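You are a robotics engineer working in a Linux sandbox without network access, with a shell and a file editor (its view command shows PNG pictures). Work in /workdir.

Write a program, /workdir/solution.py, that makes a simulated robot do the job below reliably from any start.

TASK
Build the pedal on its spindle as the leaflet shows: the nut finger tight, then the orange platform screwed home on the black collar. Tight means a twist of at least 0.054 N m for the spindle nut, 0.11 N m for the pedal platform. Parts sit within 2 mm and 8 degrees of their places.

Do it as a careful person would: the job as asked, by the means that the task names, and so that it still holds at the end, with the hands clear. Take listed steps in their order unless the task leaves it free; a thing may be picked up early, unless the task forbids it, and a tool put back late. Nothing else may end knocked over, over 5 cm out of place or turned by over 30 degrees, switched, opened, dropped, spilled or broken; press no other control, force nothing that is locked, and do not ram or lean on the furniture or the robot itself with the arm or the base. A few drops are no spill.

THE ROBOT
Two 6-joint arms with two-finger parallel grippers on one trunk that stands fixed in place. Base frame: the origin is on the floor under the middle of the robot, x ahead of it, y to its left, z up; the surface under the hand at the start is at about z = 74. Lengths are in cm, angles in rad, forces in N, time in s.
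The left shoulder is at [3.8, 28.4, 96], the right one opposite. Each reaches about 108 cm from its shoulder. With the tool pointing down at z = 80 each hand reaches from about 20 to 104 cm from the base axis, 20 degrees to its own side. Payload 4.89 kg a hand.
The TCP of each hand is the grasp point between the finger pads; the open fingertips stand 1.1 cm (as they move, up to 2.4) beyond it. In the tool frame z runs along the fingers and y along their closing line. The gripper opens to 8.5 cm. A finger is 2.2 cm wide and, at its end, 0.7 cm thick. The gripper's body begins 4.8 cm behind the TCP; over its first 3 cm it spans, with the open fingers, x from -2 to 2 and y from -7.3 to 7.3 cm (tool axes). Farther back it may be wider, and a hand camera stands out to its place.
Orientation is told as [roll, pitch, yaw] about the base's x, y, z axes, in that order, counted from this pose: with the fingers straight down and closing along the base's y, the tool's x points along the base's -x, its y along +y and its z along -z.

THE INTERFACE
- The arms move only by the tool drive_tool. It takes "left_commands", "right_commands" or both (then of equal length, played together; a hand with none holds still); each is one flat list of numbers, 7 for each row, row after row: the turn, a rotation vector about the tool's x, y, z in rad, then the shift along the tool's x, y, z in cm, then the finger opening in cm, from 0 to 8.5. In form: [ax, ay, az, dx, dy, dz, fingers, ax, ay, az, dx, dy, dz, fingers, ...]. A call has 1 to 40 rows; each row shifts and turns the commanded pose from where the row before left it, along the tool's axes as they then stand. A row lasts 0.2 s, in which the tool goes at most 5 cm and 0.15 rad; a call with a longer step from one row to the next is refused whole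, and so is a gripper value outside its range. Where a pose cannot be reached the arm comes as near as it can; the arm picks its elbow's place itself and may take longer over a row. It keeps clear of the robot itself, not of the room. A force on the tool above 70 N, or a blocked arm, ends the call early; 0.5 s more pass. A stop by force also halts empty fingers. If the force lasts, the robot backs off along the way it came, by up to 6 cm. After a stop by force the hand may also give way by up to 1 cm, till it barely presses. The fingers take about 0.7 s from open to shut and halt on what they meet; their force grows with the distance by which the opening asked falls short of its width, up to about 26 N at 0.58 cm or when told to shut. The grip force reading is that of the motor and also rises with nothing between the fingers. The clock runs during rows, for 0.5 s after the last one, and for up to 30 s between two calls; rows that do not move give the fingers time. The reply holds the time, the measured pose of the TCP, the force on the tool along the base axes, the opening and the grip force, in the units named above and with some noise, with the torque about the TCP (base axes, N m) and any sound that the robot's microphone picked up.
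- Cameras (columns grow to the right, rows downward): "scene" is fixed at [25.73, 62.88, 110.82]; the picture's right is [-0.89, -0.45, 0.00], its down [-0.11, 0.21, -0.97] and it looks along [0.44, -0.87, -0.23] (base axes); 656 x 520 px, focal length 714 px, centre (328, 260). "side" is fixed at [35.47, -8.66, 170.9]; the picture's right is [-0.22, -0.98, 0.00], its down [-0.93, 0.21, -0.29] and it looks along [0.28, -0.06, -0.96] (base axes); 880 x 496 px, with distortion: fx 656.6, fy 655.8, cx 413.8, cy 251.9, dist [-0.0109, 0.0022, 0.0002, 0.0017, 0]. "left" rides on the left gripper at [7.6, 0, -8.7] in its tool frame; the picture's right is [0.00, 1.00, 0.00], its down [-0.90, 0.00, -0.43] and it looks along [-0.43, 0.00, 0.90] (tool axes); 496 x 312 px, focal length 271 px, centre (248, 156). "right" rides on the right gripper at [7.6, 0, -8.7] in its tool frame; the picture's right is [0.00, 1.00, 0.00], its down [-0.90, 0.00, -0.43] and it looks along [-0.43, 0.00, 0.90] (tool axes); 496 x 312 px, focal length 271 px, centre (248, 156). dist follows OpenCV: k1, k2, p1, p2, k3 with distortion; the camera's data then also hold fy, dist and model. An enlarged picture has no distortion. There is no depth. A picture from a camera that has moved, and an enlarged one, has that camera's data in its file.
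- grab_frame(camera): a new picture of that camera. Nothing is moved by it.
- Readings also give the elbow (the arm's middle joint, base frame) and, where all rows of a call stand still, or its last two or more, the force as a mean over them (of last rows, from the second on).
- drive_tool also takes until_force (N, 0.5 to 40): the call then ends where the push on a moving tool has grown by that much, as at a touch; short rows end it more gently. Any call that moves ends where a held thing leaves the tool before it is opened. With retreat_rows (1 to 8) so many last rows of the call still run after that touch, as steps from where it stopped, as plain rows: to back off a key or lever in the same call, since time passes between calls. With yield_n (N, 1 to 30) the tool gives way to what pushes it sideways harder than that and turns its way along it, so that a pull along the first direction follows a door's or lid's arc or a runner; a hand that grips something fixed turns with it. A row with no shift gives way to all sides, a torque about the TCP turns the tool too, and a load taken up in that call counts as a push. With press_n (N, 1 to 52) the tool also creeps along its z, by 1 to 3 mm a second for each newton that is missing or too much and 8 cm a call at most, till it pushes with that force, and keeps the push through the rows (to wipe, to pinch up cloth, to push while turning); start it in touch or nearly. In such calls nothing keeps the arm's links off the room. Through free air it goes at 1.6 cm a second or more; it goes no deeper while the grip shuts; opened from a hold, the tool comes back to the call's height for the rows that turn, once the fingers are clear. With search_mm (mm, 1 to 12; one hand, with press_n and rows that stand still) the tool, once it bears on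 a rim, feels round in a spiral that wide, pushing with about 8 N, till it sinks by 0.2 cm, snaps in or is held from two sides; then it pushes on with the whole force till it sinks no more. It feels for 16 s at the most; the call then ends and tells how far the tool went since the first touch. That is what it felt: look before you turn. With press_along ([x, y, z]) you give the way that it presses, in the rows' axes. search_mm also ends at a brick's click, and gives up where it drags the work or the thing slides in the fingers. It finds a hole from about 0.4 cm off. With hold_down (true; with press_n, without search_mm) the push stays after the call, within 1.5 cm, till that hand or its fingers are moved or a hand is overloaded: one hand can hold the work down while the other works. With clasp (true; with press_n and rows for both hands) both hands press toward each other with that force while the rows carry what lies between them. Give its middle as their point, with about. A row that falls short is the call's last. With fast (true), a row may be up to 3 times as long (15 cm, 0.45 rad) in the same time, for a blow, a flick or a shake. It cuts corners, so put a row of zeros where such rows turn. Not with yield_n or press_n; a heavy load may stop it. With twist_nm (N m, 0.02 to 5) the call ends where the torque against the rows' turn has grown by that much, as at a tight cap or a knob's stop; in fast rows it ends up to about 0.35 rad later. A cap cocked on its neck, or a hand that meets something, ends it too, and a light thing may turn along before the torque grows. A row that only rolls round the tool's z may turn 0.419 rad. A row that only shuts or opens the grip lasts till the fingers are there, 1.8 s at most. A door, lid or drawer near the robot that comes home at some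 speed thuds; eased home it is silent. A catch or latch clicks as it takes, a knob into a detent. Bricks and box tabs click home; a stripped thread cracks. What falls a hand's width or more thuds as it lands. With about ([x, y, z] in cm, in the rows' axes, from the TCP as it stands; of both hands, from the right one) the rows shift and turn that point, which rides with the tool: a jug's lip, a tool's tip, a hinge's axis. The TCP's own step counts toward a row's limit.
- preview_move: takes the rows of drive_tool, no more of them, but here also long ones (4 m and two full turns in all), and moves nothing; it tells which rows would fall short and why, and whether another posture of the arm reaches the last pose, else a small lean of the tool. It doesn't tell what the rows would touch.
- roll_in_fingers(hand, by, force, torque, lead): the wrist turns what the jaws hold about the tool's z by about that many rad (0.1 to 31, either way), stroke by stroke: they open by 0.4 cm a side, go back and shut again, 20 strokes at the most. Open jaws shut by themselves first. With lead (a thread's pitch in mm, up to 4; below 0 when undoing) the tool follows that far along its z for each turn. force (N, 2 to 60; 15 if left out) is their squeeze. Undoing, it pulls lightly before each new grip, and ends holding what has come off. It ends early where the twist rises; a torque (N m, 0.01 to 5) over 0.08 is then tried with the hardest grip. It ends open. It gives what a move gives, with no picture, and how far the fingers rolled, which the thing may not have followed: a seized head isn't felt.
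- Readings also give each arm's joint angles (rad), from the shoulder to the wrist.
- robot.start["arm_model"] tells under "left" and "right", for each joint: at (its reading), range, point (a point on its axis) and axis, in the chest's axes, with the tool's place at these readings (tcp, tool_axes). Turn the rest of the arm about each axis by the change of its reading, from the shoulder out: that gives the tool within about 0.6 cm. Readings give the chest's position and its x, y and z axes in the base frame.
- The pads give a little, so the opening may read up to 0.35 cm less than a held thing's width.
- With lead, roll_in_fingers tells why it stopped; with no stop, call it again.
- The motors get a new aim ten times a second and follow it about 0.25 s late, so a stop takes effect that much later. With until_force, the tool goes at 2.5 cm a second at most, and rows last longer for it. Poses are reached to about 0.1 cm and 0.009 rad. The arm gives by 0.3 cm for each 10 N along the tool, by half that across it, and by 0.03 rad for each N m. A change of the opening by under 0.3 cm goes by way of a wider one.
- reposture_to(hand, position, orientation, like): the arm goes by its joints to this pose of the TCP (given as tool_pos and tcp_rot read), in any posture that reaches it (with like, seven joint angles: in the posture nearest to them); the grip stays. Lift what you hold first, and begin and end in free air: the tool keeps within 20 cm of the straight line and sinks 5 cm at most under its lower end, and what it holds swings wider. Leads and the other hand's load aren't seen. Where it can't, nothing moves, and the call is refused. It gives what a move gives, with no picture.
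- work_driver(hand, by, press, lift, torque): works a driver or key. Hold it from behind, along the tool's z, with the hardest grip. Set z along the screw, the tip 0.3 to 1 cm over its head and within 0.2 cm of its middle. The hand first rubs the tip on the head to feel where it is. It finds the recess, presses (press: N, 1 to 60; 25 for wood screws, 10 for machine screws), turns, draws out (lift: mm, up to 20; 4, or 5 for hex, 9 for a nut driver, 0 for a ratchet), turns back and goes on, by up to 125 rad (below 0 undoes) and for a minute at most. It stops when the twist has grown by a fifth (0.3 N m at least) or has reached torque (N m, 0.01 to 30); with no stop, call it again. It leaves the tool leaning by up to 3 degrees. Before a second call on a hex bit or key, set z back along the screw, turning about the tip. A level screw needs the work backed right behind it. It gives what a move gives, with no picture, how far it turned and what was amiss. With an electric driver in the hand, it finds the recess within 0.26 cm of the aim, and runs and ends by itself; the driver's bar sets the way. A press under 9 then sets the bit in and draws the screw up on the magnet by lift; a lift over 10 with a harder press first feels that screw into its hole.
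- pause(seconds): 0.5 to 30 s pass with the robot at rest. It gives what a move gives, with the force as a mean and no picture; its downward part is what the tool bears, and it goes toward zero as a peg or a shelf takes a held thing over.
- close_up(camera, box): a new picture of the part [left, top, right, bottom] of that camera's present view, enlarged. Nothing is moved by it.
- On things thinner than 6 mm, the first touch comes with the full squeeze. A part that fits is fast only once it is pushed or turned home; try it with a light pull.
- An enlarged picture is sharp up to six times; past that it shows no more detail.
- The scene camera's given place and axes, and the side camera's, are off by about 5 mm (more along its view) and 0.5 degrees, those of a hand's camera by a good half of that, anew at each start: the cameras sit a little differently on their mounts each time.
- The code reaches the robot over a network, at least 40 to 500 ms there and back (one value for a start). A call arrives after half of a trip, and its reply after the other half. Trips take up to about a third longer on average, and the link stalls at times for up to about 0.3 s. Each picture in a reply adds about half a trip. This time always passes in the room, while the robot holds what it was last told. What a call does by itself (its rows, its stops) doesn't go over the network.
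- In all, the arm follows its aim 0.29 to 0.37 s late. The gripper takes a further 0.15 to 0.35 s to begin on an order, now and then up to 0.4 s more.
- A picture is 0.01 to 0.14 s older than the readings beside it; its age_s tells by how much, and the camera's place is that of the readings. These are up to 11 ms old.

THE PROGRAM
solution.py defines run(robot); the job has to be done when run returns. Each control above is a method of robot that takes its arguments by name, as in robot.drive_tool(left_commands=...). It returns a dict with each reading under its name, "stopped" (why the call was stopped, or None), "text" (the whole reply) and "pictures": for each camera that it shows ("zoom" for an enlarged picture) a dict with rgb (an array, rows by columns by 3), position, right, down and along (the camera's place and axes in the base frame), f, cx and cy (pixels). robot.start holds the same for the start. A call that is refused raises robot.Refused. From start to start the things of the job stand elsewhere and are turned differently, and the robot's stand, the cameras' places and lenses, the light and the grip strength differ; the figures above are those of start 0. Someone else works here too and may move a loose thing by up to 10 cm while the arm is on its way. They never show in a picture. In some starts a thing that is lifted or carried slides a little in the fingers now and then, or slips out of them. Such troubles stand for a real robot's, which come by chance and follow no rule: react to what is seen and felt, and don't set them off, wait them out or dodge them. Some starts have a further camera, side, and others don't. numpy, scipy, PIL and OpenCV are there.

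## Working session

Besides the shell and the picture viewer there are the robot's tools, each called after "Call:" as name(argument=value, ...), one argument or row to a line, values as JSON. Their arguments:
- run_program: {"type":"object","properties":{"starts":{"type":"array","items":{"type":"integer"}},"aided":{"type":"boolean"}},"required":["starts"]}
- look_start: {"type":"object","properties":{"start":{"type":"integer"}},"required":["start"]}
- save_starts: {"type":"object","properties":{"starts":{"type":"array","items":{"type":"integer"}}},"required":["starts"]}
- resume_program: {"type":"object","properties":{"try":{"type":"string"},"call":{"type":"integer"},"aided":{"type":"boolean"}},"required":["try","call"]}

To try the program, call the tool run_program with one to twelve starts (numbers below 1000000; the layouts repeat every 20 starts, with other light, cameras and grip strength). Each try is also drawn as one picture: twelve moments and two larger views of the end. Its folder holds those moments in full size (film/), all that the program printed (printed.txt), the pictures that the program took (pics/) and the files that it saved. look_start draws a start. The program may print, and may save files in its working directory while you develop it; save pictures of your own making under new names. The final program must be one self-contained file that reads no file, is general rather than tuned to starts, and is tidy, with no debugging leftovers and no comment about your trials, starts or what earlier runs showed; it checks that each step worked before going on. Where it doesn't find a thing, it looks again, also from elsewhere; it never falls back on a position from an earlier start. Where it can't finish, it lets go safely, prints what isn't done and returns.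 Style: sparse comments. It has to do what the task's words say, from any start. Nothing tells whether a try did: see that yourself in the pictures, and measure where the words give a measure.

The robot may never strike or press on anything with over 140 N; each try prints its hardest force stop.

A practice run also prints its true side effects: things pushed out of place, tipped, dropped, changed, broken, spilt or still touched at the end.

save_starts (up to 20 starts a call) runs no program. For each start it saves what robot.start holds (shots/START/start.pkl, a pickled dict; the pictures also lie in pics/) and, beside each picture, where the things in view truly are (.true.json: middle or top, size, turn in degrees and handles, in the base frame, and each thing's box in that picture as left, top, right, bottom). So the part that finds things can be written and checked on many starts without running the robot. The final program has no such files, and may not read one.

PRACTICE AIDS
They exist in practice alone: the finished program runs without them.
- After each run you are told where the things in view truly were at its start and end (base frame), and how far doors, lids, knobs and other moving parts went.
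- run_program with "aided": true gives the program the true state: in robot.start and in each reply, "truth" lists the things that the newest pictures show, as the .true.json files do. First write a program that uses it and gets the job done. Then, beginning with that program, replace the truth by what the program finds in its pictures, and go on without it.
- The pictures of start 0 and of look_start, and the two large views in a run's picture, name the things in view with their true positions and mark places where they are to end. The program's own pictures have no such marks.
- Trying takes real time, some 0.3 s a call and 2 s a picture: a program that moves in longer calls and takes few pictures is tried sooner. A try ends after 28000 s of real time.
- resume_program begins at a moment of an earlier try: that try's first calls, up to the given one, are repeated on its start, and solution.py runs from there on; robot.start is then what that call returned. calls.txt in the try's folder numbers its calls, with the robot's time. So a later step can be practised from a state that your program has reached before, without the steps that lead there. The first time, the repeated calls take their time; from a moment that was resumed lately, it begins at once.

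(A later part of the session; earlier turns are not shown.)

```bash
cd /workdir && cat src/70_hand.py
```

```text
# ---- What a hand can do at the bench

GLANCES = [(0, 0), (-.9, 0), (.9, 0), (0, .4), (-1.6, .2), (1.6, .2), (-.5, .6), (.5, .6), (-.6, -.4), (.6, -.4)]
STROKE = 5 * np.pi / 3


class Hand(Arm):
    def __init__(self, robot, side, readings):
        super().__init__(robot, side, readings)
        self.bench = self.load = self.last_place = None
        self.tried = []

    def route(self, goal, axes):
        safe, step = self.bench.cruising_height(), 4.
        if self.load:
            safe, step = safe + max(0, np.linalg.norm(self.load.part().points(), axis=1).max() - 3.5), 2.
        start, end = (at_height(point, max(point[2], safe)) for point in (self.aim, goal))
        halfway = pointing(*(yaw_and_pitch(self.aim_axes) + yaw_and_pitch(axes)) / 2)
        return [(start, self.aim_axes, 2.), ((start + end) / 2, halfway, step), (end, axes, step), (goal, axes, 2.)]

    def travel(self, goal, axes):
        self.go(self.route(goal, axes))
        self.check_load()

    def park(self):
        self.travel(self.bench.spindle(29) + [-18, 32 * self.sign, 0], pointing())

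    def wrist_yaw(self, turn):
        """The yaw over the spindle at which the wrist is turned so far from the middle of its range."""
        return min(bearing_of(self.bench.spindle(0) - [3.8, 28.4 * self.sign, 96]) + turn, 3.05)

    def room_to_turn(self):
        return yaw_and_pitch(self.aim_axes)[0] - self.wrist_yaw(-2.9)

    def holds(self):
        return self.load is not None and self.read('finger_gap') > self.load.width - .35

    def check_load(self):
        if self.load and not self.holds():
            raise Mishap(f'the {self.load.kind.name} has slipped out')

    def held(self):
        return self.load.part(*self.pose())

    def glance(self, point, zoom, distance=27.):
        """Up to three pictures of this point, from sides on which nothing stands in the way."""
        relief, points = Relief(self.bench, point), gripper_points(OPEN, OPEN)

        def hidden(angles):
            ray = point - np.arange(1.8, 14, .3)[:, None] * (pointing(*angles) @ CAMERA_AXES[:, 2])
            return np.any(relief.heights(ray) > np.maximum(ray[:, 2], point[2] + 2))
        poses, views, self.opening = [], [], OPEN
        for angles in sorted(GLANCES, key=hidden):
            axes = pointing(*angles)
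            tcp = viewpoint(point, axes, distance)
            tcp[2] = max(tcp[2], self.bench.cruising_height() - 1)
            if len(poses) < 3 and relief.room(tcp + points @ axes.T) > .4 and self.reaches(self.route(tcp, axes)):
                poses.append((tcp, axes))
        poses.sort(key=lambda pose: yaw_and_pitch(pose[1])[0], reverse=bool(yaw_and_pitch(self.aim_axes)[0] > 0))
        for tcp, axes in poses:
            with contextlib.suppress(Mishap):
                self.travel(tcp, axes)
                views.append(self.look(point, zoom))
        return views

    def examine(self, rough):
        views = self.glance(rough.middle, rough.kind.zoom)
        if len(views) < 2:
            return None
        part = fit_part(rough.kind, rough.middle, views, self.bench)
        at_rest = not part.leaning or any(plate.covers(part.middle, 2 * part.kind.grain) for plate in self.bench.plates)
        return part if at_rest and self.bench.allows(part) and convincing(part, views) else None

    def locate(self, kind, wanted):
        """Yields the loose parts of this kind, looking farther and farther round the place where one should be."""
        bench, known = self.bench, []
        for place in bench.lookouts(self.last_place, self.sign):
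            bench.update(wanted, self.glance(place + kind.half * UP, max(1., .3 * kind.zoom)))
            for rough in sorted((p for p in bench.loose if p.kind is kind), key=lambda p: p.tilt - p.match):
                if sum(overlap(rough, other) for other in known) < 2:
                    bench.loose.remove(rough)
                    if part := self.examine(rough):
                        bench.loose.append(part)
                        known.append(part)
                        yield part

    def grip(self, width, slack=.25):
        steps = max(1, int((self.opening - width) / .32))
        for opening in np.linspace(self.opening, width, steps + 1)[1:]:
            self.fingers(opening)
        gap = self.fingers(0)
        if abs(gap - width) > slack:
            raise Mishap('the fingers have missed the part')
        return gap

    def take(self, part, grasp, back=UP):
        self.move(grasp.tcp + 2.2 * back, grasp.axes, 1.)
        self.feel(grasp.tcp + .3 * back, 4, .3)
        if self.pose()[0][2] < grasp.tcp[2] + .55:
            self.feel(grasp.tcp - .12 * back, 3, .08)
        if self.pose()[0][2] > grasp.tcp[2] + .3:
            raise Mishap('something is in the way of the fingers')
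        gap = self.grip(grasp.width, grasp.slack)
        self.load = Load(part, *self.pose(), gap)
        if abs(self.load.middle[1]) < .5:
            self.load.middle[1] = 0

    def pick(self, part, grasp):
        kind, self.last_place = part.kind, part.middle
        self.opening = grasp.opening
        self.travel(grasp.tcp + 4 * UP, grasp.axes)
        view = self.look(part.middle, min(kind.zoom, 4))
        now = refine(part, [Edges(view, part.middle, .03 * kind.grain)], np.eye(6)[:2], .06)
        if apart(now.middle, part.middle) > .25 or not plausible(now, [view]):
            raise Mishap(f'the {kind.name} has been moved')
        self.take(part, grasp)
        self.bench.loose.remove(part)
        self.move(self.aim + (5. if kind is PLATFORM else 2.2) * UP, step=.5)
        self.check_load()

    def retake(self, part):
        """Grips a part that has got stuck on the spindle, in line with its own axis."""
        kind, axis = part.kind, part.axes[:, 2]
        yaw = wrap(bearing_of(part.axes[:, 0]) + np.pi / 2 if kind.flats else bearing_of(axis), np.pi)
        axes = rot(np.cross(UP, axis)) @ pointing(yaw)
        tcp = tcp_for(part.grip_point(), axes, kind.width, 0, kind.grip_depth, self.bench.top)
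        self.opening = kind.width + 1.4
        self.travel(tcp + 4 * axis, axes)
        self.take(part, Grasp(tcp, axes, kind.width, self.opening), axis)

    def let_go(self):
        self.load = None
        self.fingers(min(OPEN, self.read('finger_gap') + .9))
        self.move(self.aim - 3.5 * self.aim_axes[:, 2], step=1.)

    def set_down(self):
        bench = self.bench
        near = bench.spindle(0) + [-14, np.clip(self.aim[1] - bench.stand.middle[1], -16, 16), 0]
        for tcp, axes in itertools.islice(free_places(self.load, near, bench, Relief(bench, near)), 40):
            if self.reaches(self.route(tcp, axes)):
                self.travel(tcp + (4 if self.load.kind is PLATFORM else 1.5) * UP, axes)
                self.feel(tcp - (2 if self.load.kind is PLATFORM else .2) * UP, 3, .15)
                self.last_place = self.held().middle
                return self.let_go()
        raise GiveUp(f'there is no room to set the {self.load.kind.name} down')

    def recover(self):
        for _ in range(3):
            with contextlib.suppress(Mishap):
                if self.holds():
                    return self.set_down()
        if self.load:
            self.last_place = self.held().middle
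        self.let_go()

    def nudge(self, part, tcp, axes, shift):
        self.opening, self.last_place = 0., part.middle + shift
        self.bench.loose.remove(part)
        self.travel(tcp + 2.5 * UP, axes)
        if not self.feel(tcp, 3):
            self.feel(tcp + shift, 8, .3)

    def choose(self, poses):
        def fresh(pose):
            return sum(apart(pose[0], tcp) < .3 and np.allclose(pose[1], axes, atol=.2) for tcp, axes in self.tried) < 2
        for pose in itertools.islice(filter(fresh, poses), 200):
            if self.reaches(self.route(*pose[:2])):
                self.tried.append(pose[:2])
                return pose
        return None

    def fetch(self, kind, wanted):
        """Takes up a part of this kind, ready for the spindle; one that lies awkwardly is first moved."""
        for part in self.locate(kind, wanted):
            relief = Relief(self.bench, part.middle, part)
            if grasp := self.choose(best_first(mounting_grasps(part, self.bench, relief))):
                return self.pick(part, grasp)
            if grasp := self.choose(best_first(shifting_grasps(part, self.bench, relief))):
                self.pick(part, grasp)
                self.set_down()
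                raise Mishap(f'the {kind.name} had to be moved first')
            if kind is not PLATFORM and (push := self.choose(nudges(part, self.bench, relief))):
                self.nudge(part, *push)
                raise Mishap(f'the {kind.name} had to be pushed into the open')
        raise GiveUp(f'no {kind.name} is to be found where the fingers can take it')

    def bring_over_spindle(self):
        """Holds the load upright over the spindle's tip; a leaning hand comes from its own side."""
        pitch = self.load.upright_pitch()
        yaws = np.array([0.]) if abs(pitch) < .1 else wrap(np.pi * (pitch > 0) - self.sign * np.array([.9, 1.2, .6]))
        for yaw in yaws:
            pose = self.load.upright_at(self.bench.spindle(TIP + 1.5), yaw)
            if self.reaches(self.route(*pose)):
                return self.travel(*pose)
        raise Mishap('the spindle is out of reach')

    def search(self, width, force=8.):
        """Presses the load down, feeling round in a spiral this wide (mm) if it bears on a rim."""
        stop = self.drive([[0] * 6 + [self.opening]] * 2, press_n=force, search_mm=width,
                          press_along=(-UP @ self.aim_axes).tolist())
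        self.aim, self.aim_axes = self.pose()
        self.check_load()
        return stop or ''

    def slide_on(self, below):
        yaw = yaw_and_pitch(self.aim_axes)[0]
        for width in (3, 3, 4, 6):
            height = min(self.held().bottom()[2] - self.bench.top, TIP + .3)
            tcp, axes = self.load.upright_at(self.bench.spindle(height), yaw)
            self.feel(tcp, 3, axes=axes)
            self.search(width)
            if self.held().bottom()[2] < self.bench.top + below:
                return
            self.move(self.aim + .4 * UP, step=.4)
        raise Mishap(f'the {self.load.kind.name} does not go onto the spindle')

    def start_thread(self):
        """Sets the nut on the spindle's tip and turns it, until a light pull shows that the thread has caught."""
        yaw = self.wrist_yaw(2.85)
        for attempt in range(5):
            self.roll(yaw_and_pitch(self.aim_axes)[0] - yaw)
            self.settle(*self.load.upright_at(self.bench.spindle(TIP + .35), yaw))
            self.feel(self.aim - UP, 2.5, .05)
            if attempt:
                self.search(3, 3.)
            self.roll(STROKE, .3, press_n=3)
            self.check_load()
            resting = self.aim
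            if self.feel(resting + .4 * UP, 3, .06) and self.holds():
                return self.follow([(resting, self.aim_axes, .2)])
            self.check_load()
            self.move(self.aim + .4 * UP, step=.4)
        raise Mishap('the nut does not catch on the thread')

    def inspect(self, kind, lowest):
        """The part of this kind that sits on the spindle at this height or above, if there is one."""
        point, views = self.bench.spindle(lowest + kind.half), []
        self.opening = OPEN
        for yaw in (-.5, .5) if self.aim_axes[0, 1] > 0 else (.5, -.5):
            axes = pointing(yaw, -.55)
            tcp = viewpoint(point, axes, 27)
            self.travel(at_height(tcp, max(tcp[2], self.bench.cruising_height())), axes)
            views.append(self.look(point + UP * (kind is not PLATFORM), min(kind.zoom, 4)))
        part = fit_on_spindle(kind, self.bench.spindle(lowest), max(TIP - lowest, 1), views)
        return part if convincing(part, views) and apart(part.bottom(), point) < .8 else None

    def put_on(self, step, wanted, near):
        """Fetches a part and puts it on, again and again until it is seen near its seat; gives its pose there."""
        bench, kind, below, part = self.bench, step.kind, self.bench.fitted, None
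        self.last_place = near
        for _ in range(12):
            try:
                if part:
                    self.retake(part)
                else:
                    self.fetch(kind, wanted)
                    self.bring_over_spindle()
                if kind is NUT:
                    self.start_thread()
                else:
                    self.slide_on(step.let_go_below)
                self.last_place = bench.spindle(0)
                self.let_go()
            except Mishap as mishap:
                print(f'Trying the {kind.name} again: {mishap}')
                self.recover()
                if not part and apart(self.last_place, bench.spindle(0)) > 3:
                    continue
            bench.fitted = below + [Part(kind, bench.spindle(TIP + kind.half), np.eye(3))]
            part = self.inspect(kind, step.seat)
            bench.fitted = below + [part] if part else below
            if part and part.bottom()[2] < bench.top + step.seat + step.slack:
                return part
        raise GiveUp(f'the {kind.name} could not be put on the spindle')

    def roll(self, angle, step=.4, lead=0., **options):
        """Turns about the tool's z, sinking by lead for each turn; tells why it stopped, if it did."""
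        n = int(abs(angle) / step) + 1
        depths = np.round(np.linspace(0, lead * angle / (2 * np.pi), n + 1), 2)
        stop = self.drive([[0, 0, angle / n, 0, 0, sink, self.opening] for sink in np.diff(depths)], **options)
        self.aim, self.aim_axes = self.aim + depths[-1] * self.aim_axes[:, 2], self.aim_axes @ rot([0, 0, angle])
        if stop or 'press_n' in options:
            self.aim, self.aim_axes = self.pose()
        return stop

    def twist(self, readings=5):
        values = [self.read('wrist_torque')[2]]
        while len(values) < readings:
            self.note(self.robot.pause(seconds=.5))
            values.append(self.read('wrist_torque')[2])
        return np.mean(values)

    def tighten(self, goal, most, step=.04):
        """Turns on in small steps until the twist has reached the goal; gives the highest twist on the way."""
        twists, highest = [0., 0.], 0.
        for _ in range(int(most / step)):
            self.roll(step)
            twists.append(self.twist())
            highest = max(highest, np.mean(twists[-3:]))
            if highest > goal:
                break
        return highest
```

```bash
cd /workdir && cat src/80_job.py; cat solution.py; cat tools/dev_solution.py
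```

```text
# ---- The job

Step = namedtuple('Step', 'kind seat slack let_go_below', defaults=[.17, TIP - .5])
STACK = [Step(SEAL, 5.55, 1.4, STEP - .5), Step(COLLAR, 5.95, .17, STEP - .5),
         Step(BEARING, STEP), Step(SLEEVE, STEP + .5), Step(BEARING, STEP + 2.7)]
NUT_ON, PLATFORM_ON = Step(NUT, NUT_SEAT, np.inf), Step(PLATFORM, PLATFORM_SEAT, 1., TIP - 2.3)
THREAD_PITCH, NUT_TWIST, PLATFORM_TWIST, MARGIN = .1, .054, .11, .02
HOLD_YAW, HOLD_POSTURE = -.5, [.5, .2, 0, 1.7, .3, -1.57, 0]
TOUR = [(4, 0, -.35, 32), (14, -1.1, 0, 30), (5, 0, 0, 29), (16, 0, .45, 31), (6, 1.1, 0, 29), (15, .5, -.35, 32)]


class Job:
    def __init__(self, robot):
        readings = dict(robot.start)
        self.robot = robot
        self.hands = self.left, self.right = [Hand(robot, side, readings) for side in ('left', 'right')]
        self.bench = self.way_back = None
        self.todo = [step.kind for step in (*STACK, NUT_ON, PLATFORM_ON)]

    def find_stand(self):
        sightings = [s for hand in self.hands for s in find_plates(hand.look())]
        for (x, y), hand in itertools.product([(52, 16), (66, 20), (52, 40), (40, 16)], self.hands):
            if any(count == 4 and plate.name == 'stand' for count, plate in sightings):
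                break
            hand.move(np.array([x, y * hand.sign, 112.]), pointing())
            sightings += find_plates(hand.look())
        if not best_plate(sightings, 'stand'):
            raise GiveUp('the stand is nowhere to be seen')
        return best_plate(sightings, 'stand').middle

    def survey(self):
        """Both cameras tour the plates, which gives their places and the cameras' exact mounts."""
        middle, views = self.find_stand(), []
        for hand in self.hands:
            hand.move(at_height(hand.aim, max(hand.aim[2], middle[2] + 29)))
        for nearer in (0, 3, -3):
            for hand, other in itertools.permutations(self.hands):
                other.move(middle + [-18, 32 * other.sign, 29], pointing())
                for aside, yaw, pitch, distance in TOUR:
                    axes = pointing(yaw * hand.sign, pitch)
                    hand.move(viewpoint(middle + [-nearer, aside * hand.sign, 0], axes, distance), axes)
                    views.append(hand.look())
            sightings = [s for view in views for s in find_plates(view)]
            plates = [best_plate(sightings, name, middle) for name in PLATES]
            if all(plates) and calibrate(self.hands, views, plates):
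                for hand in self.hands:
                    balance_colours(hand, views, plates[1:])
                self.bench = self.left.bench = self.right.bench = Bench(plates, views)
                self.right.last_place = self.bench.pegs[-2].place
                next(self.right.locate(PLATFORM, [PLATFORM]), None)
                return self.right.park()
        raise GiveUp('the stand and the trays could not be measured')

    def put_on(self, hand, step, near):
        """Has this hand put a part on, or else the other one, from its side of the table."""
        wanted = [kind for kind in dict.fromkeys(self.todo) if (kind is PLATFORM) == (step.kind is PLATFORM)]
        with contextlib.suppress(GiveUp):
            return hand.put_on(step, wanted, near)
        hand.park()
        other = self.right if hand is self.left else self.left
        part = other.put_on(step, wanted, self.bench.stand.middle)
        other.park()
        return part

    def screw_nut(self):
        hand, bench, nut, near = self.right, self.bench, None, self.bench.trays[1].middle
        for _ in range(4):
            nut, twist = nut or self.put_on(hand, NUT_ON, near), 0.
            with contextlib.suppress(Mishap):
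                twist = self.run_down(nut)
            hand.fingers(2.)
            nut, near = hand.inspect(NUT, NUT_SEAT), bench.stand.middle
            if not nut:
                bench.fitted.pop()
            elif twist > NUT_TWIST + MARGIN and nut.bottom()[2] < bench.top + NUT_SEAT + .17:
                print(f'The nut is tight at {twist:.2f} N m.')
                return
        raise GiveUp('the nut does not come tight on its seat')

    def run_down(self, nut):
        """Turns the nut down stroke by stroke with a light grip, then tightens it; gives the twist reached."""
        hand, bench, yaw = self.right, self.bench, self.right.wrist_yaw(2.85)
        yaw -= (yaw + np.pi / 2 - bearing_of(nut.axes[:, 0])) % (np.pi / 3)
        stroke = STROKE - np.pi / 3 * (yaw - STROKE < hand.wrist_yaw(-2.9))
        height, twist = nut.bottom()[2] - bench.top, 0.
        hand.opening = 2.
        hand.travel(bench.spindle(TIP + 4), pointing(yaw))
        for _ in range(12):
            hand.roll(yaw_and_pitch(hand.aim_axes)[0] - yaw)
            hand.settle(bench.spindle(max(height, NUT_SEAT) + .17 + tip_reach(1)), pointing(yaw), .08)
            if hand.fingers(NUT.width - .25) < NUT.width - .15:
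                break
            if hand.roll(stroke, .3, THREAD_PITCH, twist_nm=.05):
                twist = self.tighten_nut()
                if twist > NUT_TWIST + MARGIN:
                    break
            height -= THREAD_PITCH * stroke / (2 * np.pi)
            hand.fingers(2.)
        return twist

    def tighten_nut(self):
        hand = self.right
        hand.fingers(2.)
        if hand.room_to_turn() < 1.5:
            hand.roll(-2 * np.pi / 3)
        hand.settle(self.bench.spindle(NUT_SEAT + .17 + tip_reach(1)), pointing(yaw_and_pitch(hand.aim_axes)[0]), .08)
        hand.fingers(0)
        return hand.tighten(NUT_TWIST + 2 * MARGIN, 1.4)

    def hold_collar(self):
        """The left hand takes the collar from the side, under the platform's frame."""
        hand, bench = self.left, self.bench
        axes, ahead = pointing(HOLD_YAW + np.pi, 1.45), heading(HOLD_YAW)
        grip = bench.spindle(6.15) - 1.61 * axes[:, 2]
        way = [hand.aim, at_height(grip - 16 * ahead, bench.top + 21), at_height(grip - 10 * ahead, bench.top + 11.2),
               grip - 4 * ahead]
        self.way_back = way[::-1], hand.read('joint angles')
        hand.opening = 5.
        hand.repose(hand.aim, axes, HOLD_POSTURE)
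        hand.go([(point, axes, 2.5) for point in way[1:]])
        hand.settle(way[-1], axes)
        hand.feel(hand.aim + 4 * ahead, 6, .4)
        if apart(hand.pose()[0], grip) > .5:
            raise Mishap('something is in the way of the collar')
        hand.fingers(3.1)
        hand.grip(COLLAR.width)

    def release_collar(self):
        if not self.way_back:
            return
        hand, (way, posture), self.way_back = self.left, self.way_back, None
        hand.fingers(5.)
        way = [point for point in way if point[2] > hand.aim[2] - .5]
        hand.go([(point, hand.aim_axes, 2.5) for point in way])
        hand.repose(hand.aim, pointing(), posture)

    def grip_hub(self, platform, turn):
        """The right hand takes the top of the platform's hub, with its wrist turned up to so far."""
        hand, most = self.right, self.right.wrist_yaw(turn)
        yaw = most - (most + np.pi / 2 - bearing_of(platform.axes[:, 0])) % np.pi
        tcp = at_height(self.bench.spindle(0), platform.middle[2] + PLATFORM.half + .2)
        hand.opening = 3.4
        hand.travel(tcp + 3.4 * UP, pointing(yaw))
        hand.settle(tcp + 2.6 * UP, pointing(yaw), .08)
        hand.feel(hand.aim - 2.6 * UP, 5, .4)
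        if hand.pose()[0][2] > tcp[2] + .5:
            raise Mishap('the fingers have come down on the platform')
        hand.fingers(2.6)
        hand.grip(PLATFORM.width)

    def follow_hand(self, platform, before):
        turned = yaw_and_pitch(self.right.pose()[1])[0] - yaw_and_pitch(before)[0]
        return platform.moved(np.zeros(3), turned * UP)

    def screw_home(self, platform):
        """Screws the platform onto the held collar by half turns; gives the twist reached."""
        hand, twist = self.right, 0.
        hand.travel(self.bench.spindle(TIP + 14), pointing())
        try:
            self.hold_collar()
            for _ in range(14):
                self.grip_hub(platform, 2.9)
                before = hand.pose()[1]
                if twist > .06 or hand.roll(min(np.pi, hand.room_to_turn()), .25, THREAD_PITCH, twist_nm=.06):
                    twist = hand.tighten(PLATFORM_TWIST + 2.5 * MARGIN, min(1.1, hand.room_to_turn()))
                platform = self.follow_hand(platform, before)
                platform.middle[2] = max(platform.middle[2] - THREAD_PITCH / 2,
                                         self.bench.top + PLATFORM_SEAT + PLATFORM.half)
                hand.fingers(3.4)
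                if twist > PLATFORM_TWIST + MARGIN:
                    break
        except Mishap:
            hand.fingers(3.4)
        hand.move(self.bench.spindle(TIP + 14), step=1.5)
        self.release_collar()
        return twist

    def screw_platform(self):
        hand, bench = self.right, self.bench
        platform = self.put_on(hand, PLATFORM_ON, bench.trays[1].middle)
        for _ in range(3):
            twist = self.screw_home(platform)
            platform = hand.inspect(PLATFORM, PLATFORM_SEAT) or platform
            if twist > PLATFORM_TWIST + MARGIN and platform.bottom()[2] < bench.top + PLATFORM_SEAT + .2:
                print(f'The platform is tight at {twist:.2f} N m.')
                return self.align(platform)
        raise GiveUp('the platform does not come tight on the collar')

    def align(self, platform):
        """Spins the finished pedal until its frame lies along the stand, as in the leaflet."""
        hand = self.right
        for _ in range(4):
            error = wrap(bearing_of(platform.axes[:, 0]) - self.bench.stand.yaw, np.pi)
            if abs(error) < .05:
                return
            with contextlib.suppress(Mishap):
                self.grip_hub(platform, 1.5)
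                hand.roll(wrap(yaw_and_pitch(hand.aim_axes)[0] + np.pi / 2 - self.bench.stand.yaw, np.pi), .15)
            hand.fingers(3.4)
            hand.move(hand.aim + 3.4 * UP, step=1.)
            platform = hand.inspect(PLATFORM, PLATFORM_SEAT) or platform
        raise GiveUp('the platform does not stay in line with the stand')

    def build(self):
        self.survey()
        for step in STACK:
            self.put_on(self.left, step, self.bench.trays[0].middle)
            self.todo.remove(step.kind)
        self.left.park()
        self.screw_nut()
        self.todo.remove(NUT)
        self.screw_platform()
        self.todo.remove(PLATFORM)

    def withdraw(self):
        for action in self.right.recover, self.right.park, self.release_collar, self.left.recover, self.left.park:
            with contextlib.suppress(GiveUp, Mishap, self.robot.Refused):
                action()


def run(robot):
    job = Job(robot)
    try:
        job.build()
    except Exception as trouble:
        print(f'Not done: {", ".join(kind.name for kind in job.todo)} ({trouble}).')
    if job.bench:
        job.withdraw()
import sys; sys.path.insert(0,'/workdir')
import prog, devrun
def run(robot): devrun.main(robot, prog, lambda spy: devrun.carry_on(prog,spy,5), quiet=['glance'])
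import sys; sys.path.insert(0,'/workdir')
import prog, devrun
def run(robot): devrun.main(robot, prog)
```

```bash
cd /workdir && cat src/60_grasps.py; cat devrun.py
```

```text
# ---- Choosing grasps

FINGER_HALF, TIP_CLEARANCE, LOWEST_PITCH, HIGHEST_PITCH = 1.1, .03, -.66, .9
Grasp = namedtuple('Grasp', 'tcp axes width opening slack', defaults=[.25])


class Load:
    """A part in the fingers, in the tool's axes."""

    def __init__(self, part, tcp, tool, width):
        self.kind, self.middle, self.axes = part.kind, (part.middle - tcp) @ tool, tool.T @ part.axes
        self.width, self.endwise = width, abs(self.axes[1, 2]) > .7

    def part(self, tcp=np.zeros(3), tool=np.eye(3)):
        return Part(self.kind, tcp + tool @ self.middle, tool @ self.axes)

    def upright_pitch(self):
        return np.arctan2(self.axes[0, 2], -self.axes[2, 2])

    def upright_at(self, point, yaw):
        """The tool's pose that holds the part upright with its lower end at this point."""
        axes = pointing(yaw, self.upright_pitch())
        return point - axes @ (self.middle - self.kind.half * self.axes[:, 2]), axes

    def purchase(self):
        """How well the pads cover the lines along which they touch the part; one is plenty."""
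        if self.endwise:
            contacts, length = circle(.7 * self.kind.radius, 0)[0], 1.
        else:
            low, high = self.kind.handle
            contacts, length = np.linspace(low, high, 21)[:, None] * UP, max(1, (high - low) / .8)
        x, _, z = (self.middle + contacts @ self.axes.T).T
        return np.mean((abs(x) < FINGER_HALF - .12) & (z < tip_reach(self.width) - .06)) * length

    def setting_down(self):
        """The tool's best axes for setting the part down, after a mark for how well that goes; upright is best."""
        kind, options = self.kind, [(-np.inf, DOWN)]
        for quarters in [1] if self.endwise else [0, 2 * kind.reversible, 1, -1]:
            wanted, lying = wrap(self.upright_pitch() + quarters * np.pi / 2) * (not self.endwise), quarters % 2
            pitch = np.clip(wanted, LOWEST_PITCH, HIGHEST_PITCH)
            if abs(wanted - pitch) < (.15 if lying else .58 * np.arctan(kind.radius / kind.half)):
                axes = pointing(0, pitch)
                fingers_end = axes[2, 2] * tip_reach(self.width) - FINGER_HALF * abs(axes[2, 0])
                drop = max(self.part(tool=axes).points()[:, 2].min() - fingers_end + TIP_CLEARANCE, 0)
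                if drop < .7:
                    options.append((-2 * drop - 1.5 * abs(wanted - pitch) - 3 * lying - .4 * abs(pitch), axes))
        return max(options, key=lambda option: option[0])

    def resting_axes(self):
        """The tool's axes for setting the part down; a platform that is not held upright is laid flat."""
        if self.kind is not PLATFORM or self.axes[2, 2] < -.999:
            return self.setting_down()[1]
        leans = [pointing(0, pitch) @ rot([roll, 0, 0]) for pitch in np.linspace(-.6, .6, 13) for roll in (0, -.4, .4)]
        return max(leans, key=lambda axes: abs(axes[2] @ self.axes[:, 0]) - .1 * abs(axes[2, 1]))


@functools.lru_cache
def gripper_points(gap, opening):
    """Points on those faces of the gripper that can be its underside, in the tool's axes."""
    points = []
    for box, spacing in zip(finger_boxes(gap, opening) + BODY_BOXES, (.15, .25, .4, .5, .5, .5, .8, 1.2)):
        x, y, z = (np.linspace(low, high, int((high - low) / spacing) + 2) for low, high in box)
        for face in (x, y, z[-1:]), (x[[0, -1]], y, z[:-1]), (x[1:-1], y[-1:], z[:-1]):
            points += itertools.product(*face)
    return np.r_[points, np.array(points) * [1, -1, 1]]


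def closings(part, step):
    """The yaws at which the fingers close squarely on the part, each with the part's width that way."""
    kind, turns = part.kind, np.arange(4) * np.pi / 2
    if abs(part.axes[2, 2]) < .99:
        ways = zip(bearing_of(part.axes[:, 2]) + turns, [kind.width, 2 * kind.half] * 2)
        ways = [(yaw, width) for yaw, width in ways if width == kind.width or width < 3 and not part.leaning]
    elif kind.flats:
        first = bearing_of(part.axes[:, 0]) + np.pi / 2
        ways = [(first + 2 * np.pi * k / kind.flats, kind.width) for k in range(kind.flats)]
    else:
        ways = [(k * step, kind.width) for k in range(-int(np.pi / step), int(np.pi / step) + 1)]
    return [(wrap(yaw), width) for yaw, width in ways if abs(wrap(yaw)) < 3.05]


def tcp_for(point, axes, width, aside, depth, floor):
    """The TCP that has this point so far aside and so far behind the tips, or as deep as the floor lets."""
    tips = point + axes @ [-aside, 0, depth]
    short = floor + TIP_CLEARANCE - (tips[2] - FINGER_HALF * abs(axes[2, 0]))
    return tips - axes[:, 2] * (tip_reach(width) + max(short, 0) / -axes[2, 2])


def clear_grasps(tcp, axes, width, relief, swept=True):
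    """The grasps at this pose that touch nothing else, each with a mark for the room that it leaves."""
    for extra in (1., .6):
        room = relief.room(tcp + gripper_points(width if swept else width + extra, width + extra) @ axes.T)
        if room:
            yield np.log(room) + 1.5 * extra, Grasp(tcp, axes, width, width + extra)


def best_first(options):
    return [option for _, option in sorted(options, key=lambda marked: -marked[0])]


def upright_grasps(part, bench, relief):
    kind, floor = part.kind, bench.floor_under(part)
    for (yaw, width), aside in itertools.product(closings(part, .09), [0] if kind.flats else [0, -.3, .3]):
        if abs(yaw) < 2.4:
            axes = pointing(yaw)
            tcp = tcp_for(part.grip_point(), axes, width, aside, kind.grip_depth, floor)
            for mark, grasp in clear_grasps(tcp, axes, width, relief):
                yield mark - .2 * abs(yaw) - 3 * abs(aside), grasp


def piece_grasps(part, pieces, bench, relief):
    floor = bench.floor_under(part)
    for piece in map(part.placed, pieces):
        middle, along = piece.mean((0, 1)), unit(piece[1, 0] - piece[0, 0])
        for yaw, pitch, depth in itertools.product(wrap(bearing_of(along) + np.array([0, np.pi])),
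                                                   np.linspace(-.65, .65, 14), (1.1, .6)):
            axes = pointing(yaw, pitch)
            if abs(yaw) < 3.05 and abs(along[2]) < .9:
                width = round(np.ptp(piece @ axes[:, 1]), 1)
                tcp = tcp_for(middle, axes, width, 0, depth, floor)
                for mark, grasp in clear_grasps(tcp, axes, width, relief, swept=False):
                    yield mark - .1 * abs(yaw) - abs(pitch) + .3 * depth, grasp


def mounting_grasps(part, bench, relief):
    """Grasps with which the part can go straight onto the spindle; a fallen platform is taken through its frame."""
    if part.tilt < .01:
        yield from upright_grasps(part, bench, relief)
    elif part.kind is PLATFORM:
        for mark, grasp in piece_grasps(part, PLATFORM.pieces()[0][10:-4], bench, relief):
            if wrist_height(*Load(part, *grasp[:3]).upright_at(bench.spindle(PLATFORM_SEAT), 0)) > bench.top + 10:
                yield mark + .1 * (grasp.tcp - part.middle) @ part.axes[:, 2], grasp


def shifting_grasps(part, bench, relief):
    kind, floor = part.kind, bench.floor_under(part)
    if kind is PLATFORM and part.tilt > .01:
        for mark, grasp in piece_grasps(part, itertools.chain(*PLATFORM.pieces()), bench, relief):
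            yield mark - .3 * apart(grasp.tcp, part.middle), grasp._replace(slack=max(.25, grasp.width - .4))
        return
    for (yaw, width), pitch in itertools.product(closings(part, .2), np.linspace(LOWEST_PITCH, HIGHEST_PITCH, 14)):
        axes, point = pointing(yaw, pitch), part.grip_point() if width == kind.width else part.middle
        for aside in np.arange(-1.4, 1.41, .07):
            tcp = tcp_for(point, axes, width, aside, .5 * kind.grain, floor)
            load = Load(part, tcp, axes, width)
            hold = min(load.purchase(), 1)
            merit = 2 * hold + load.setting_down()[0] if hold > .45 else -np.inf
            for mark, grasp in clear_grasps(tcp, axes, width, relief) if merit > -np.inf else []:
                yield merit + .6 * mark - .8 * abs(aside) - .4 * abs(pitch) - .1 * abs(yaw), grasp


def strokes(part, way, length, bench, relief):
    """Poses from which the shut fingertips can push the part this way without touching anything else."""
    outline, gripper, leans = part.points(), gripper_points(0, 0), (0, -.25, .25, -.5, .5)
    for turn, pitch, roll in itertools.product(np.arange(4) * np.pi / 2, leans, leans):
        axes = pointing(wrap(bearing_of(way) + turn), pitch) @ rot([roll, 0, 0])
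        tcp = at_height(part.middle, bench.floor_under(part) + .12 - (gripper @ axes[2]).min())
        body = gripper @ axes.T
        tips = body[(tcp[2] + body[:, 2] < outline[:, 2].max() + .1) & (gripper[:, 2] > 0)]
        tcp -= at_height(tips.mean(0), 0)
        tcp += way * ((outline @ way).min() - ((tcp + tips) @ way).max() - .25)
        if all(relief.room(tcp + body + way * pushed) for pushed in np.arange(0, length + .3, .3)):
            yield tcp, axes


def nudges(part, bench, relief):
    """Pushes after which a cornered part can be gripped, as the tool's first pose and its shift."""
    core = (part.points() + part.middle) / 2
    for length, way in itertools.product((3, 6, 9), map(heading, np.linspace(np.pi, 3 * np.pi, 24, endpoint=False))):
        if all(relief.room(core + way * pushed) for pushed in np.arange(.3, length + 1, .3)):
            poses = list(strokes(part, way, length, bench, relief))
            if poses and next(shifting_grasps(part.moved(way * (length - 1)), bench, relief), None):
                yield from ((*pose, way * length) for pose in poses)


def free_places(load, near, bench, relief):
    """Poses, nearest first, at which the load can be let go on open, level ground well away from any edge."""
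    kind, lean, points = load.kind, load.resting_axes(), gripper_points(load.width, load.width + 1)
    spots = (near * [1, 1, 0] + level_grid((-12, 13), (-18, 19), 0, 1.5)).reshape(-1, 3)
    spots = spots[bench.lookup(bench.margin, spots) > 7]
    around = np.concatenate([circle(r, 0)[0] for r in np.arange(0, 4.5 + kind.half / 2, .4)])
    for spot in sorted(spots, key=lambda spot: apart(spot, near)):
        floors = relief.heights(spot + around)
        if np.ptp(floors) > .01 or floors.max() > bench.top + .01:
            continue
        for yaw in np.array([0, .4, -.4, .7, -.7, 1, -1, 1.3, -1.3]) * np.pi / 2:
            axes = rot(UP * yaw) @ lean
            lowest = min(load.part(tool=axes).points()[:, 2].min(), (points @ axes[2]).min() - TIP_CLEARANCE)
            tcp = at_height(spot - axes @ load.middle, floors[0] - lowest)
            if relief.room(tcp + points @ axes.T) > .4:
                yield tcp, axes


"""Dev wrapper: traces calls of the program and logs pictures."""
import functools, time, traceback, pickle, builtins, numpy as np
OUT=[]
def print(*a): OUT.append(' '.join(str(x) for x in a))
def fmt(x):
    n=type(x).__name__
    if n=='Part':
        return f"<{x.kind.name} {np.round(x.middle,2).tolist()} tilt{np.degrees(x.tilt):.0f} yaw{np.degrees(np.arctan2(x.axes[1,0],x.axes[0,0])):.0f} m{x.match:.2f} e{x.evidence:.1f}>"
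    if n in('Kind','Hexagon','Frame'): return x.name
    if n=='Step': return x.kind.name
    if n=='Grasp': return f"G({np.round(x.tcp,2).tolist()} {fmt(x.axes)} w{x.width:.2f} op{x.opening:.2f})"
    if n in('Hand','Arm'): return x.side
    if isinstance(x,np.ndarray):
        if x.shape==(3,3):
            yaw=np.arctan2(-x[0,1],x[1,1]); return f"yp({yaw:.2f},{np.arctan2(-x[0,2]*np.cos(yaw)-x[1,2]*np.sin(yaw),-x[2,2]):.2f})"
        return str(np.round(x,2).tolist()) if x.size<8 else f'arr{x.shape}'
    if isinstance(x,(float,np.floating)): return f'{x:.3f}'
    if isinstance(x,(list,tuple)): return '['+', '.join(fmt(i) for i in x[:7])+(f' ..{len(x)}' if len(x)>7 else '')+']'
    if isinstance(x,str): return x[:70]
    if x is None or isinstance(x,(int,bool,np.bool_)): return str(x)
    return n
class Spy:
    def __init__(s,robot):
        s._r=robot; s.start=robot.start; s.Refused=robot.Refused; s.log=[]; s.stack=[]; s.n=0; s.seen={}
        s.last={k:v for k,v in robot.start.items() if k not in('pictures','arm_model','truth','text')}
        s.truth=robot.start.get('truth')
    def __getattr__(s,name):
        f=getattr(s._r,name)
        def call(**k):
            s.n+=1; r=f(**k)
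            s.last.update({a:b for a,b in r.items() if a not in('pictures','arm_model','truth','text')})
            snd=[l for l in r['text'].split('\n') if 'sound' in l.lower()]
            if snd: print('      SOUND',snd)
            if r.get('stopped') and 'as much as was asked' not in r['stopped'] and 'sank and bears' not in r['stopped']: print('      STOP',name,r['stopped'][:230])
            for c,p in (r.get('pictures') or {}).items():
                s.truth=r.get('truth')
                s.log.append(dict(p,cam=k.get('camera'),read=dict(s.last),truth=r.get('truth'),tag='/'.join(s.stack[-2:]),n=s.n))
            return r
        return call
def short(t): return f"{t['name'].split()[-1]} {t['centre']} y{t['yaw']:.0f} t{t['tilt']}"
def install(P,spy,trace,quiet=()):
    def wrap(owner,name):
        f=getattr(owner,name)
        @functools.wraps(f)
        def g(*a,**k):
            d=len(spy.stack); hand=a[0] if a and type(a[0]).__name__=='Hand' else None
            args=', '.join(fmt(x) for x in a if x is not hand and type(x).__name__ not in('Job','Bench','Relief'))
            head=f"{' '*d}{hand.side[0]+'.' if hand else ''}{name}({args[:170]}{' '+fmt(list(k.items())) if k else ''})"
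            if name not in quiet: print(f"n{spy.n} t{spy.last['clock']:.0f} {head}")
            spy.stack.append(name); t=time.process_time(); n0=len(spy.log)
            try: r=f(*a,**k)
            except BaseException as e:
                print(f"n{spy.n} {head} RAISED {type(e).__name__} {str(e)[:150]}"); raise
            finally: spy.stack.pop()
            out=f"n{spy.n} t{spy.last['clock']:.0f} {head if name in quiet else ' '*d+name} -> {fmt(r)}"
            if hand:
                h=hand.side; L=spy.last
                out+=f" | at {L[h+'_tool_pos']} d{(hand.pose()[0]-hand.aim).round(2).tolist()} F{L[h+'_contact_force']} Tz{L[h+'_wrist_torque'][2]} gap{L[h+'_finger_gap']}/{L[h+'_grip_force']}"
                if hand.load and name in('take','search'): out+=f" load{hand.load.middle.round(2).tolist()} bot{(hand.held().bottom()-hand.bench.spindle(0)).round(2).tolist()}"
            if len(spy.log)>n0 and name not in('survey','put_on','fetch','screw_nut','screw_platform'): out+=f" pic{len(spy.log)-1}"
            if type(r).__name__=='Part' and spy.truth:
                tt=[t for t in spy.truth if r.kind.name in t['name']]
                if tt: out+=' TRUE '+short(min(tt,key=lambda t:np.linalg.norm(t['centre']-r.middle)))
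            if time.process_time()-t>3 and name in quiet: out+=f' cpu{time.process_time()-t:.0f}'
            print(out); return r
        setattr(owner,name,g)
    for n in trace:
        owner=next((o for o in(P.Hand,P.Job,P) if hasattr(o,n)),None)
        if owner is not None: wrap(owner,n)
LOUD='retake nudge put_on screw_nut screw_platform pick set_down start_thread screw_home align'.split()
QUIET='bring_over_spindle survey calibrate examine detect take search slide_on recover fetch inspect roll tighten repose run_down hold_collar release_collar grip_hub grip'.split()
def main(robot,P,body=None,loud=(),quiet=()):
    spy=Spy(robot); jobs=[]
    init=P.Job.__init__
    def i2(s,r): init(s,r); jobs.append(s)
    P.Job.__init__=i2
    install(P,spy,LOUD+QUIET+list(loud)+list(quiet),QUIET+list(quiet))
    try: (body or P.run)(spy)
    except Exception: print(traceback.format_exc()); builtins.print(traceback.format_exc()[-300:])
    finally:
        j=jobs[0] if jobs else None; st=None
        if j is not None and j.bench is not None:
            st=dict(plates=[(p.name,p.middle,p.yaw) for p in j.bench.plates],clutter=j.bench.clutter.astype(np.float16),margin=j.bench.margin.astype(np.float16),cams={h.side:(h.mount,h.grey) for h in j.hands})
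            print('PLATES',[(p.middle.round(3).tolist(),round(p.yaw,4)) for p in j.bench.plates])
        pickle.dump(dict(log=spy.log,state=st),open('log.pkl','wb'))
        print('END clock',spy.last['clock'],'calls',spy.n,'pics',len(spy.log)); builtins.print(OUT[-1]); open('trace.txt','w').write('\n'.join(OUT)+'\n')
def restore(P,robot,run):
    """A Job with the calibration of an earlier try."""
    st=pickle.load(open(f'/workdir/runs/{run}/log.pkl','rb'))['state']
    job=P.Job(robot); plates=[P.Plate(*p) for p in st['plates']]
    old=P.Bench.map_ground; P.Bench.map_ground=lambda s,v: (st['clutter'].astype(float),st['margin'].astype(float))
    job.bench=job.left.bench=job.right.bench=P.Bench(plates,[]); P.Bench.map_ground=old
    for h in job.hands: h.mount,h.grey=st['cams'][h.side]
    return job
def true_of(spy,name,near):
    tt=[t for t in spy.truth or [] if name in t['name']]
    return short(min(tt,key=lambda t:np.linalg.norm(np.array(t['centre'])-near))) if tt else None
def carry_on(P,spy,done,stop=7,run=None):
    """Goes on from a state in which `done` parts sit on the spindle."""
    job=restore(P,spy,run) if run else P.Job(spy)
    steps=P.STACK+[P.NUT_ON,P.PLATFORM_ON]
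    for h in job.hands: h.fingers(8.5)
    job.todo=job.todo[done:]
    if not run: job.survey()
    b=job.bench; b.fitted=[P.Part(s.kind,b.spindle(s.seat+s.kind.half),np.eye(3)) for s in steps[:done]]
    try:
        for s in steps[done:stop]:
            if s.kind is P.NUT: job.left.park(); job.screw_nut()
            elif s.kind is P.PLATFORM: job.screw_platform()
            else: job.put_on(job.left,s,b.spindle(0))
            job.todo.remove(s.kind)
    except (P.GiveUp,P.Mishap) as e: print('GAVE UP',e); builtins.print('GAVE UP',e)
    job.withdraw()
    return job
def inject(P,spy,rng,plan):
    """Practice only: drops the load at a random row of its carry; plan = {kind name: times}."""
    drive=P.Arm.drive; pick=P.Hand.pick; sd=P.Hand.set_down; state=dict(left=None)
    def pick2(h,part,grasp):
        state['left']=None
        if plan.get(part.kind.name,0)>0 and abs(P.yaw_and_pitch(grasp.axes)[1])<.01 and part.tilt<.01:
            state['left']=int(rng.integers(*((9,32) if part.kind is P.PLATFORM else (5,22))))
        return pick(h,part,grasp)
    def drive2(h,rows,**o):
        if getattr(h,'load',None) and state['left'] is not None and not o:
            if state['left']>=len(rows): state['left']-=len(rows)-1
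            else:
                k=state['left']; state['left']=None; plan[h.load.kind.name]-=1
                rows=rows[:k]+[list(r[:6])+[h.load.width+1.] for r in rows[k:k+3]]
                drive(h,rows); drive(h,[[0]*6+[0]])
                print('      DROP',h.load.kind.name,'at',(h.pose()[0]-h.bench.spindle(0)).round(1).tolist())
                return 'injected: the held thing left the tool'
        elif o and getattr(h,'load',None): state['left']=None
        return drive(h,rows,**o)
    P.Arm.drive=drive2; P.Hand.pick=pick2
def drop_test(P,spy,plan):
    """The whole job with drops along the way."""
    rng=np.random.default_rng(int(abs(spy.start['left_tool_pos'][0]*1e4+spy.start['right_tool_pos'][1]*1e3))+plan.pop('seed',0))
    inject(P,spy,rng,plan); P.run(spy)
def spindle_drops(P,spy,plan,seed=0):
    """The whole job, but parts are dropped from just over the spindle's tip."""
    rng=np.random.default_rng(int(abs(spy.start['left_tool_pos'][0]*1e4+spy.start['right_tool_pos'][1]*1e3))+seed)
    bring=P.Hand.bring_over_spindle
    def bring2(h):
        bring(h); name=h.load.kind.name
        if plan.get(name,0)>0:
            plan[name]-=1; r=.2 if h.load.kind.radius>.8 else .03
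            h.move(h.aim+[*rng.uniform(-r,r,2),-rng.uniform(.3,1.3)],step=.5)
            print('      DROP',name,'at',(h.held().bottom()-h.bench.spindle(0)).round(2).tolist())
            h.fingers(h.load.width+1.); h.move(h.aim+3*P.UP); h.fingers(0); h.check_load()
    P.Hand.bring_over_spindle=bring2
    P.run(spy)
```

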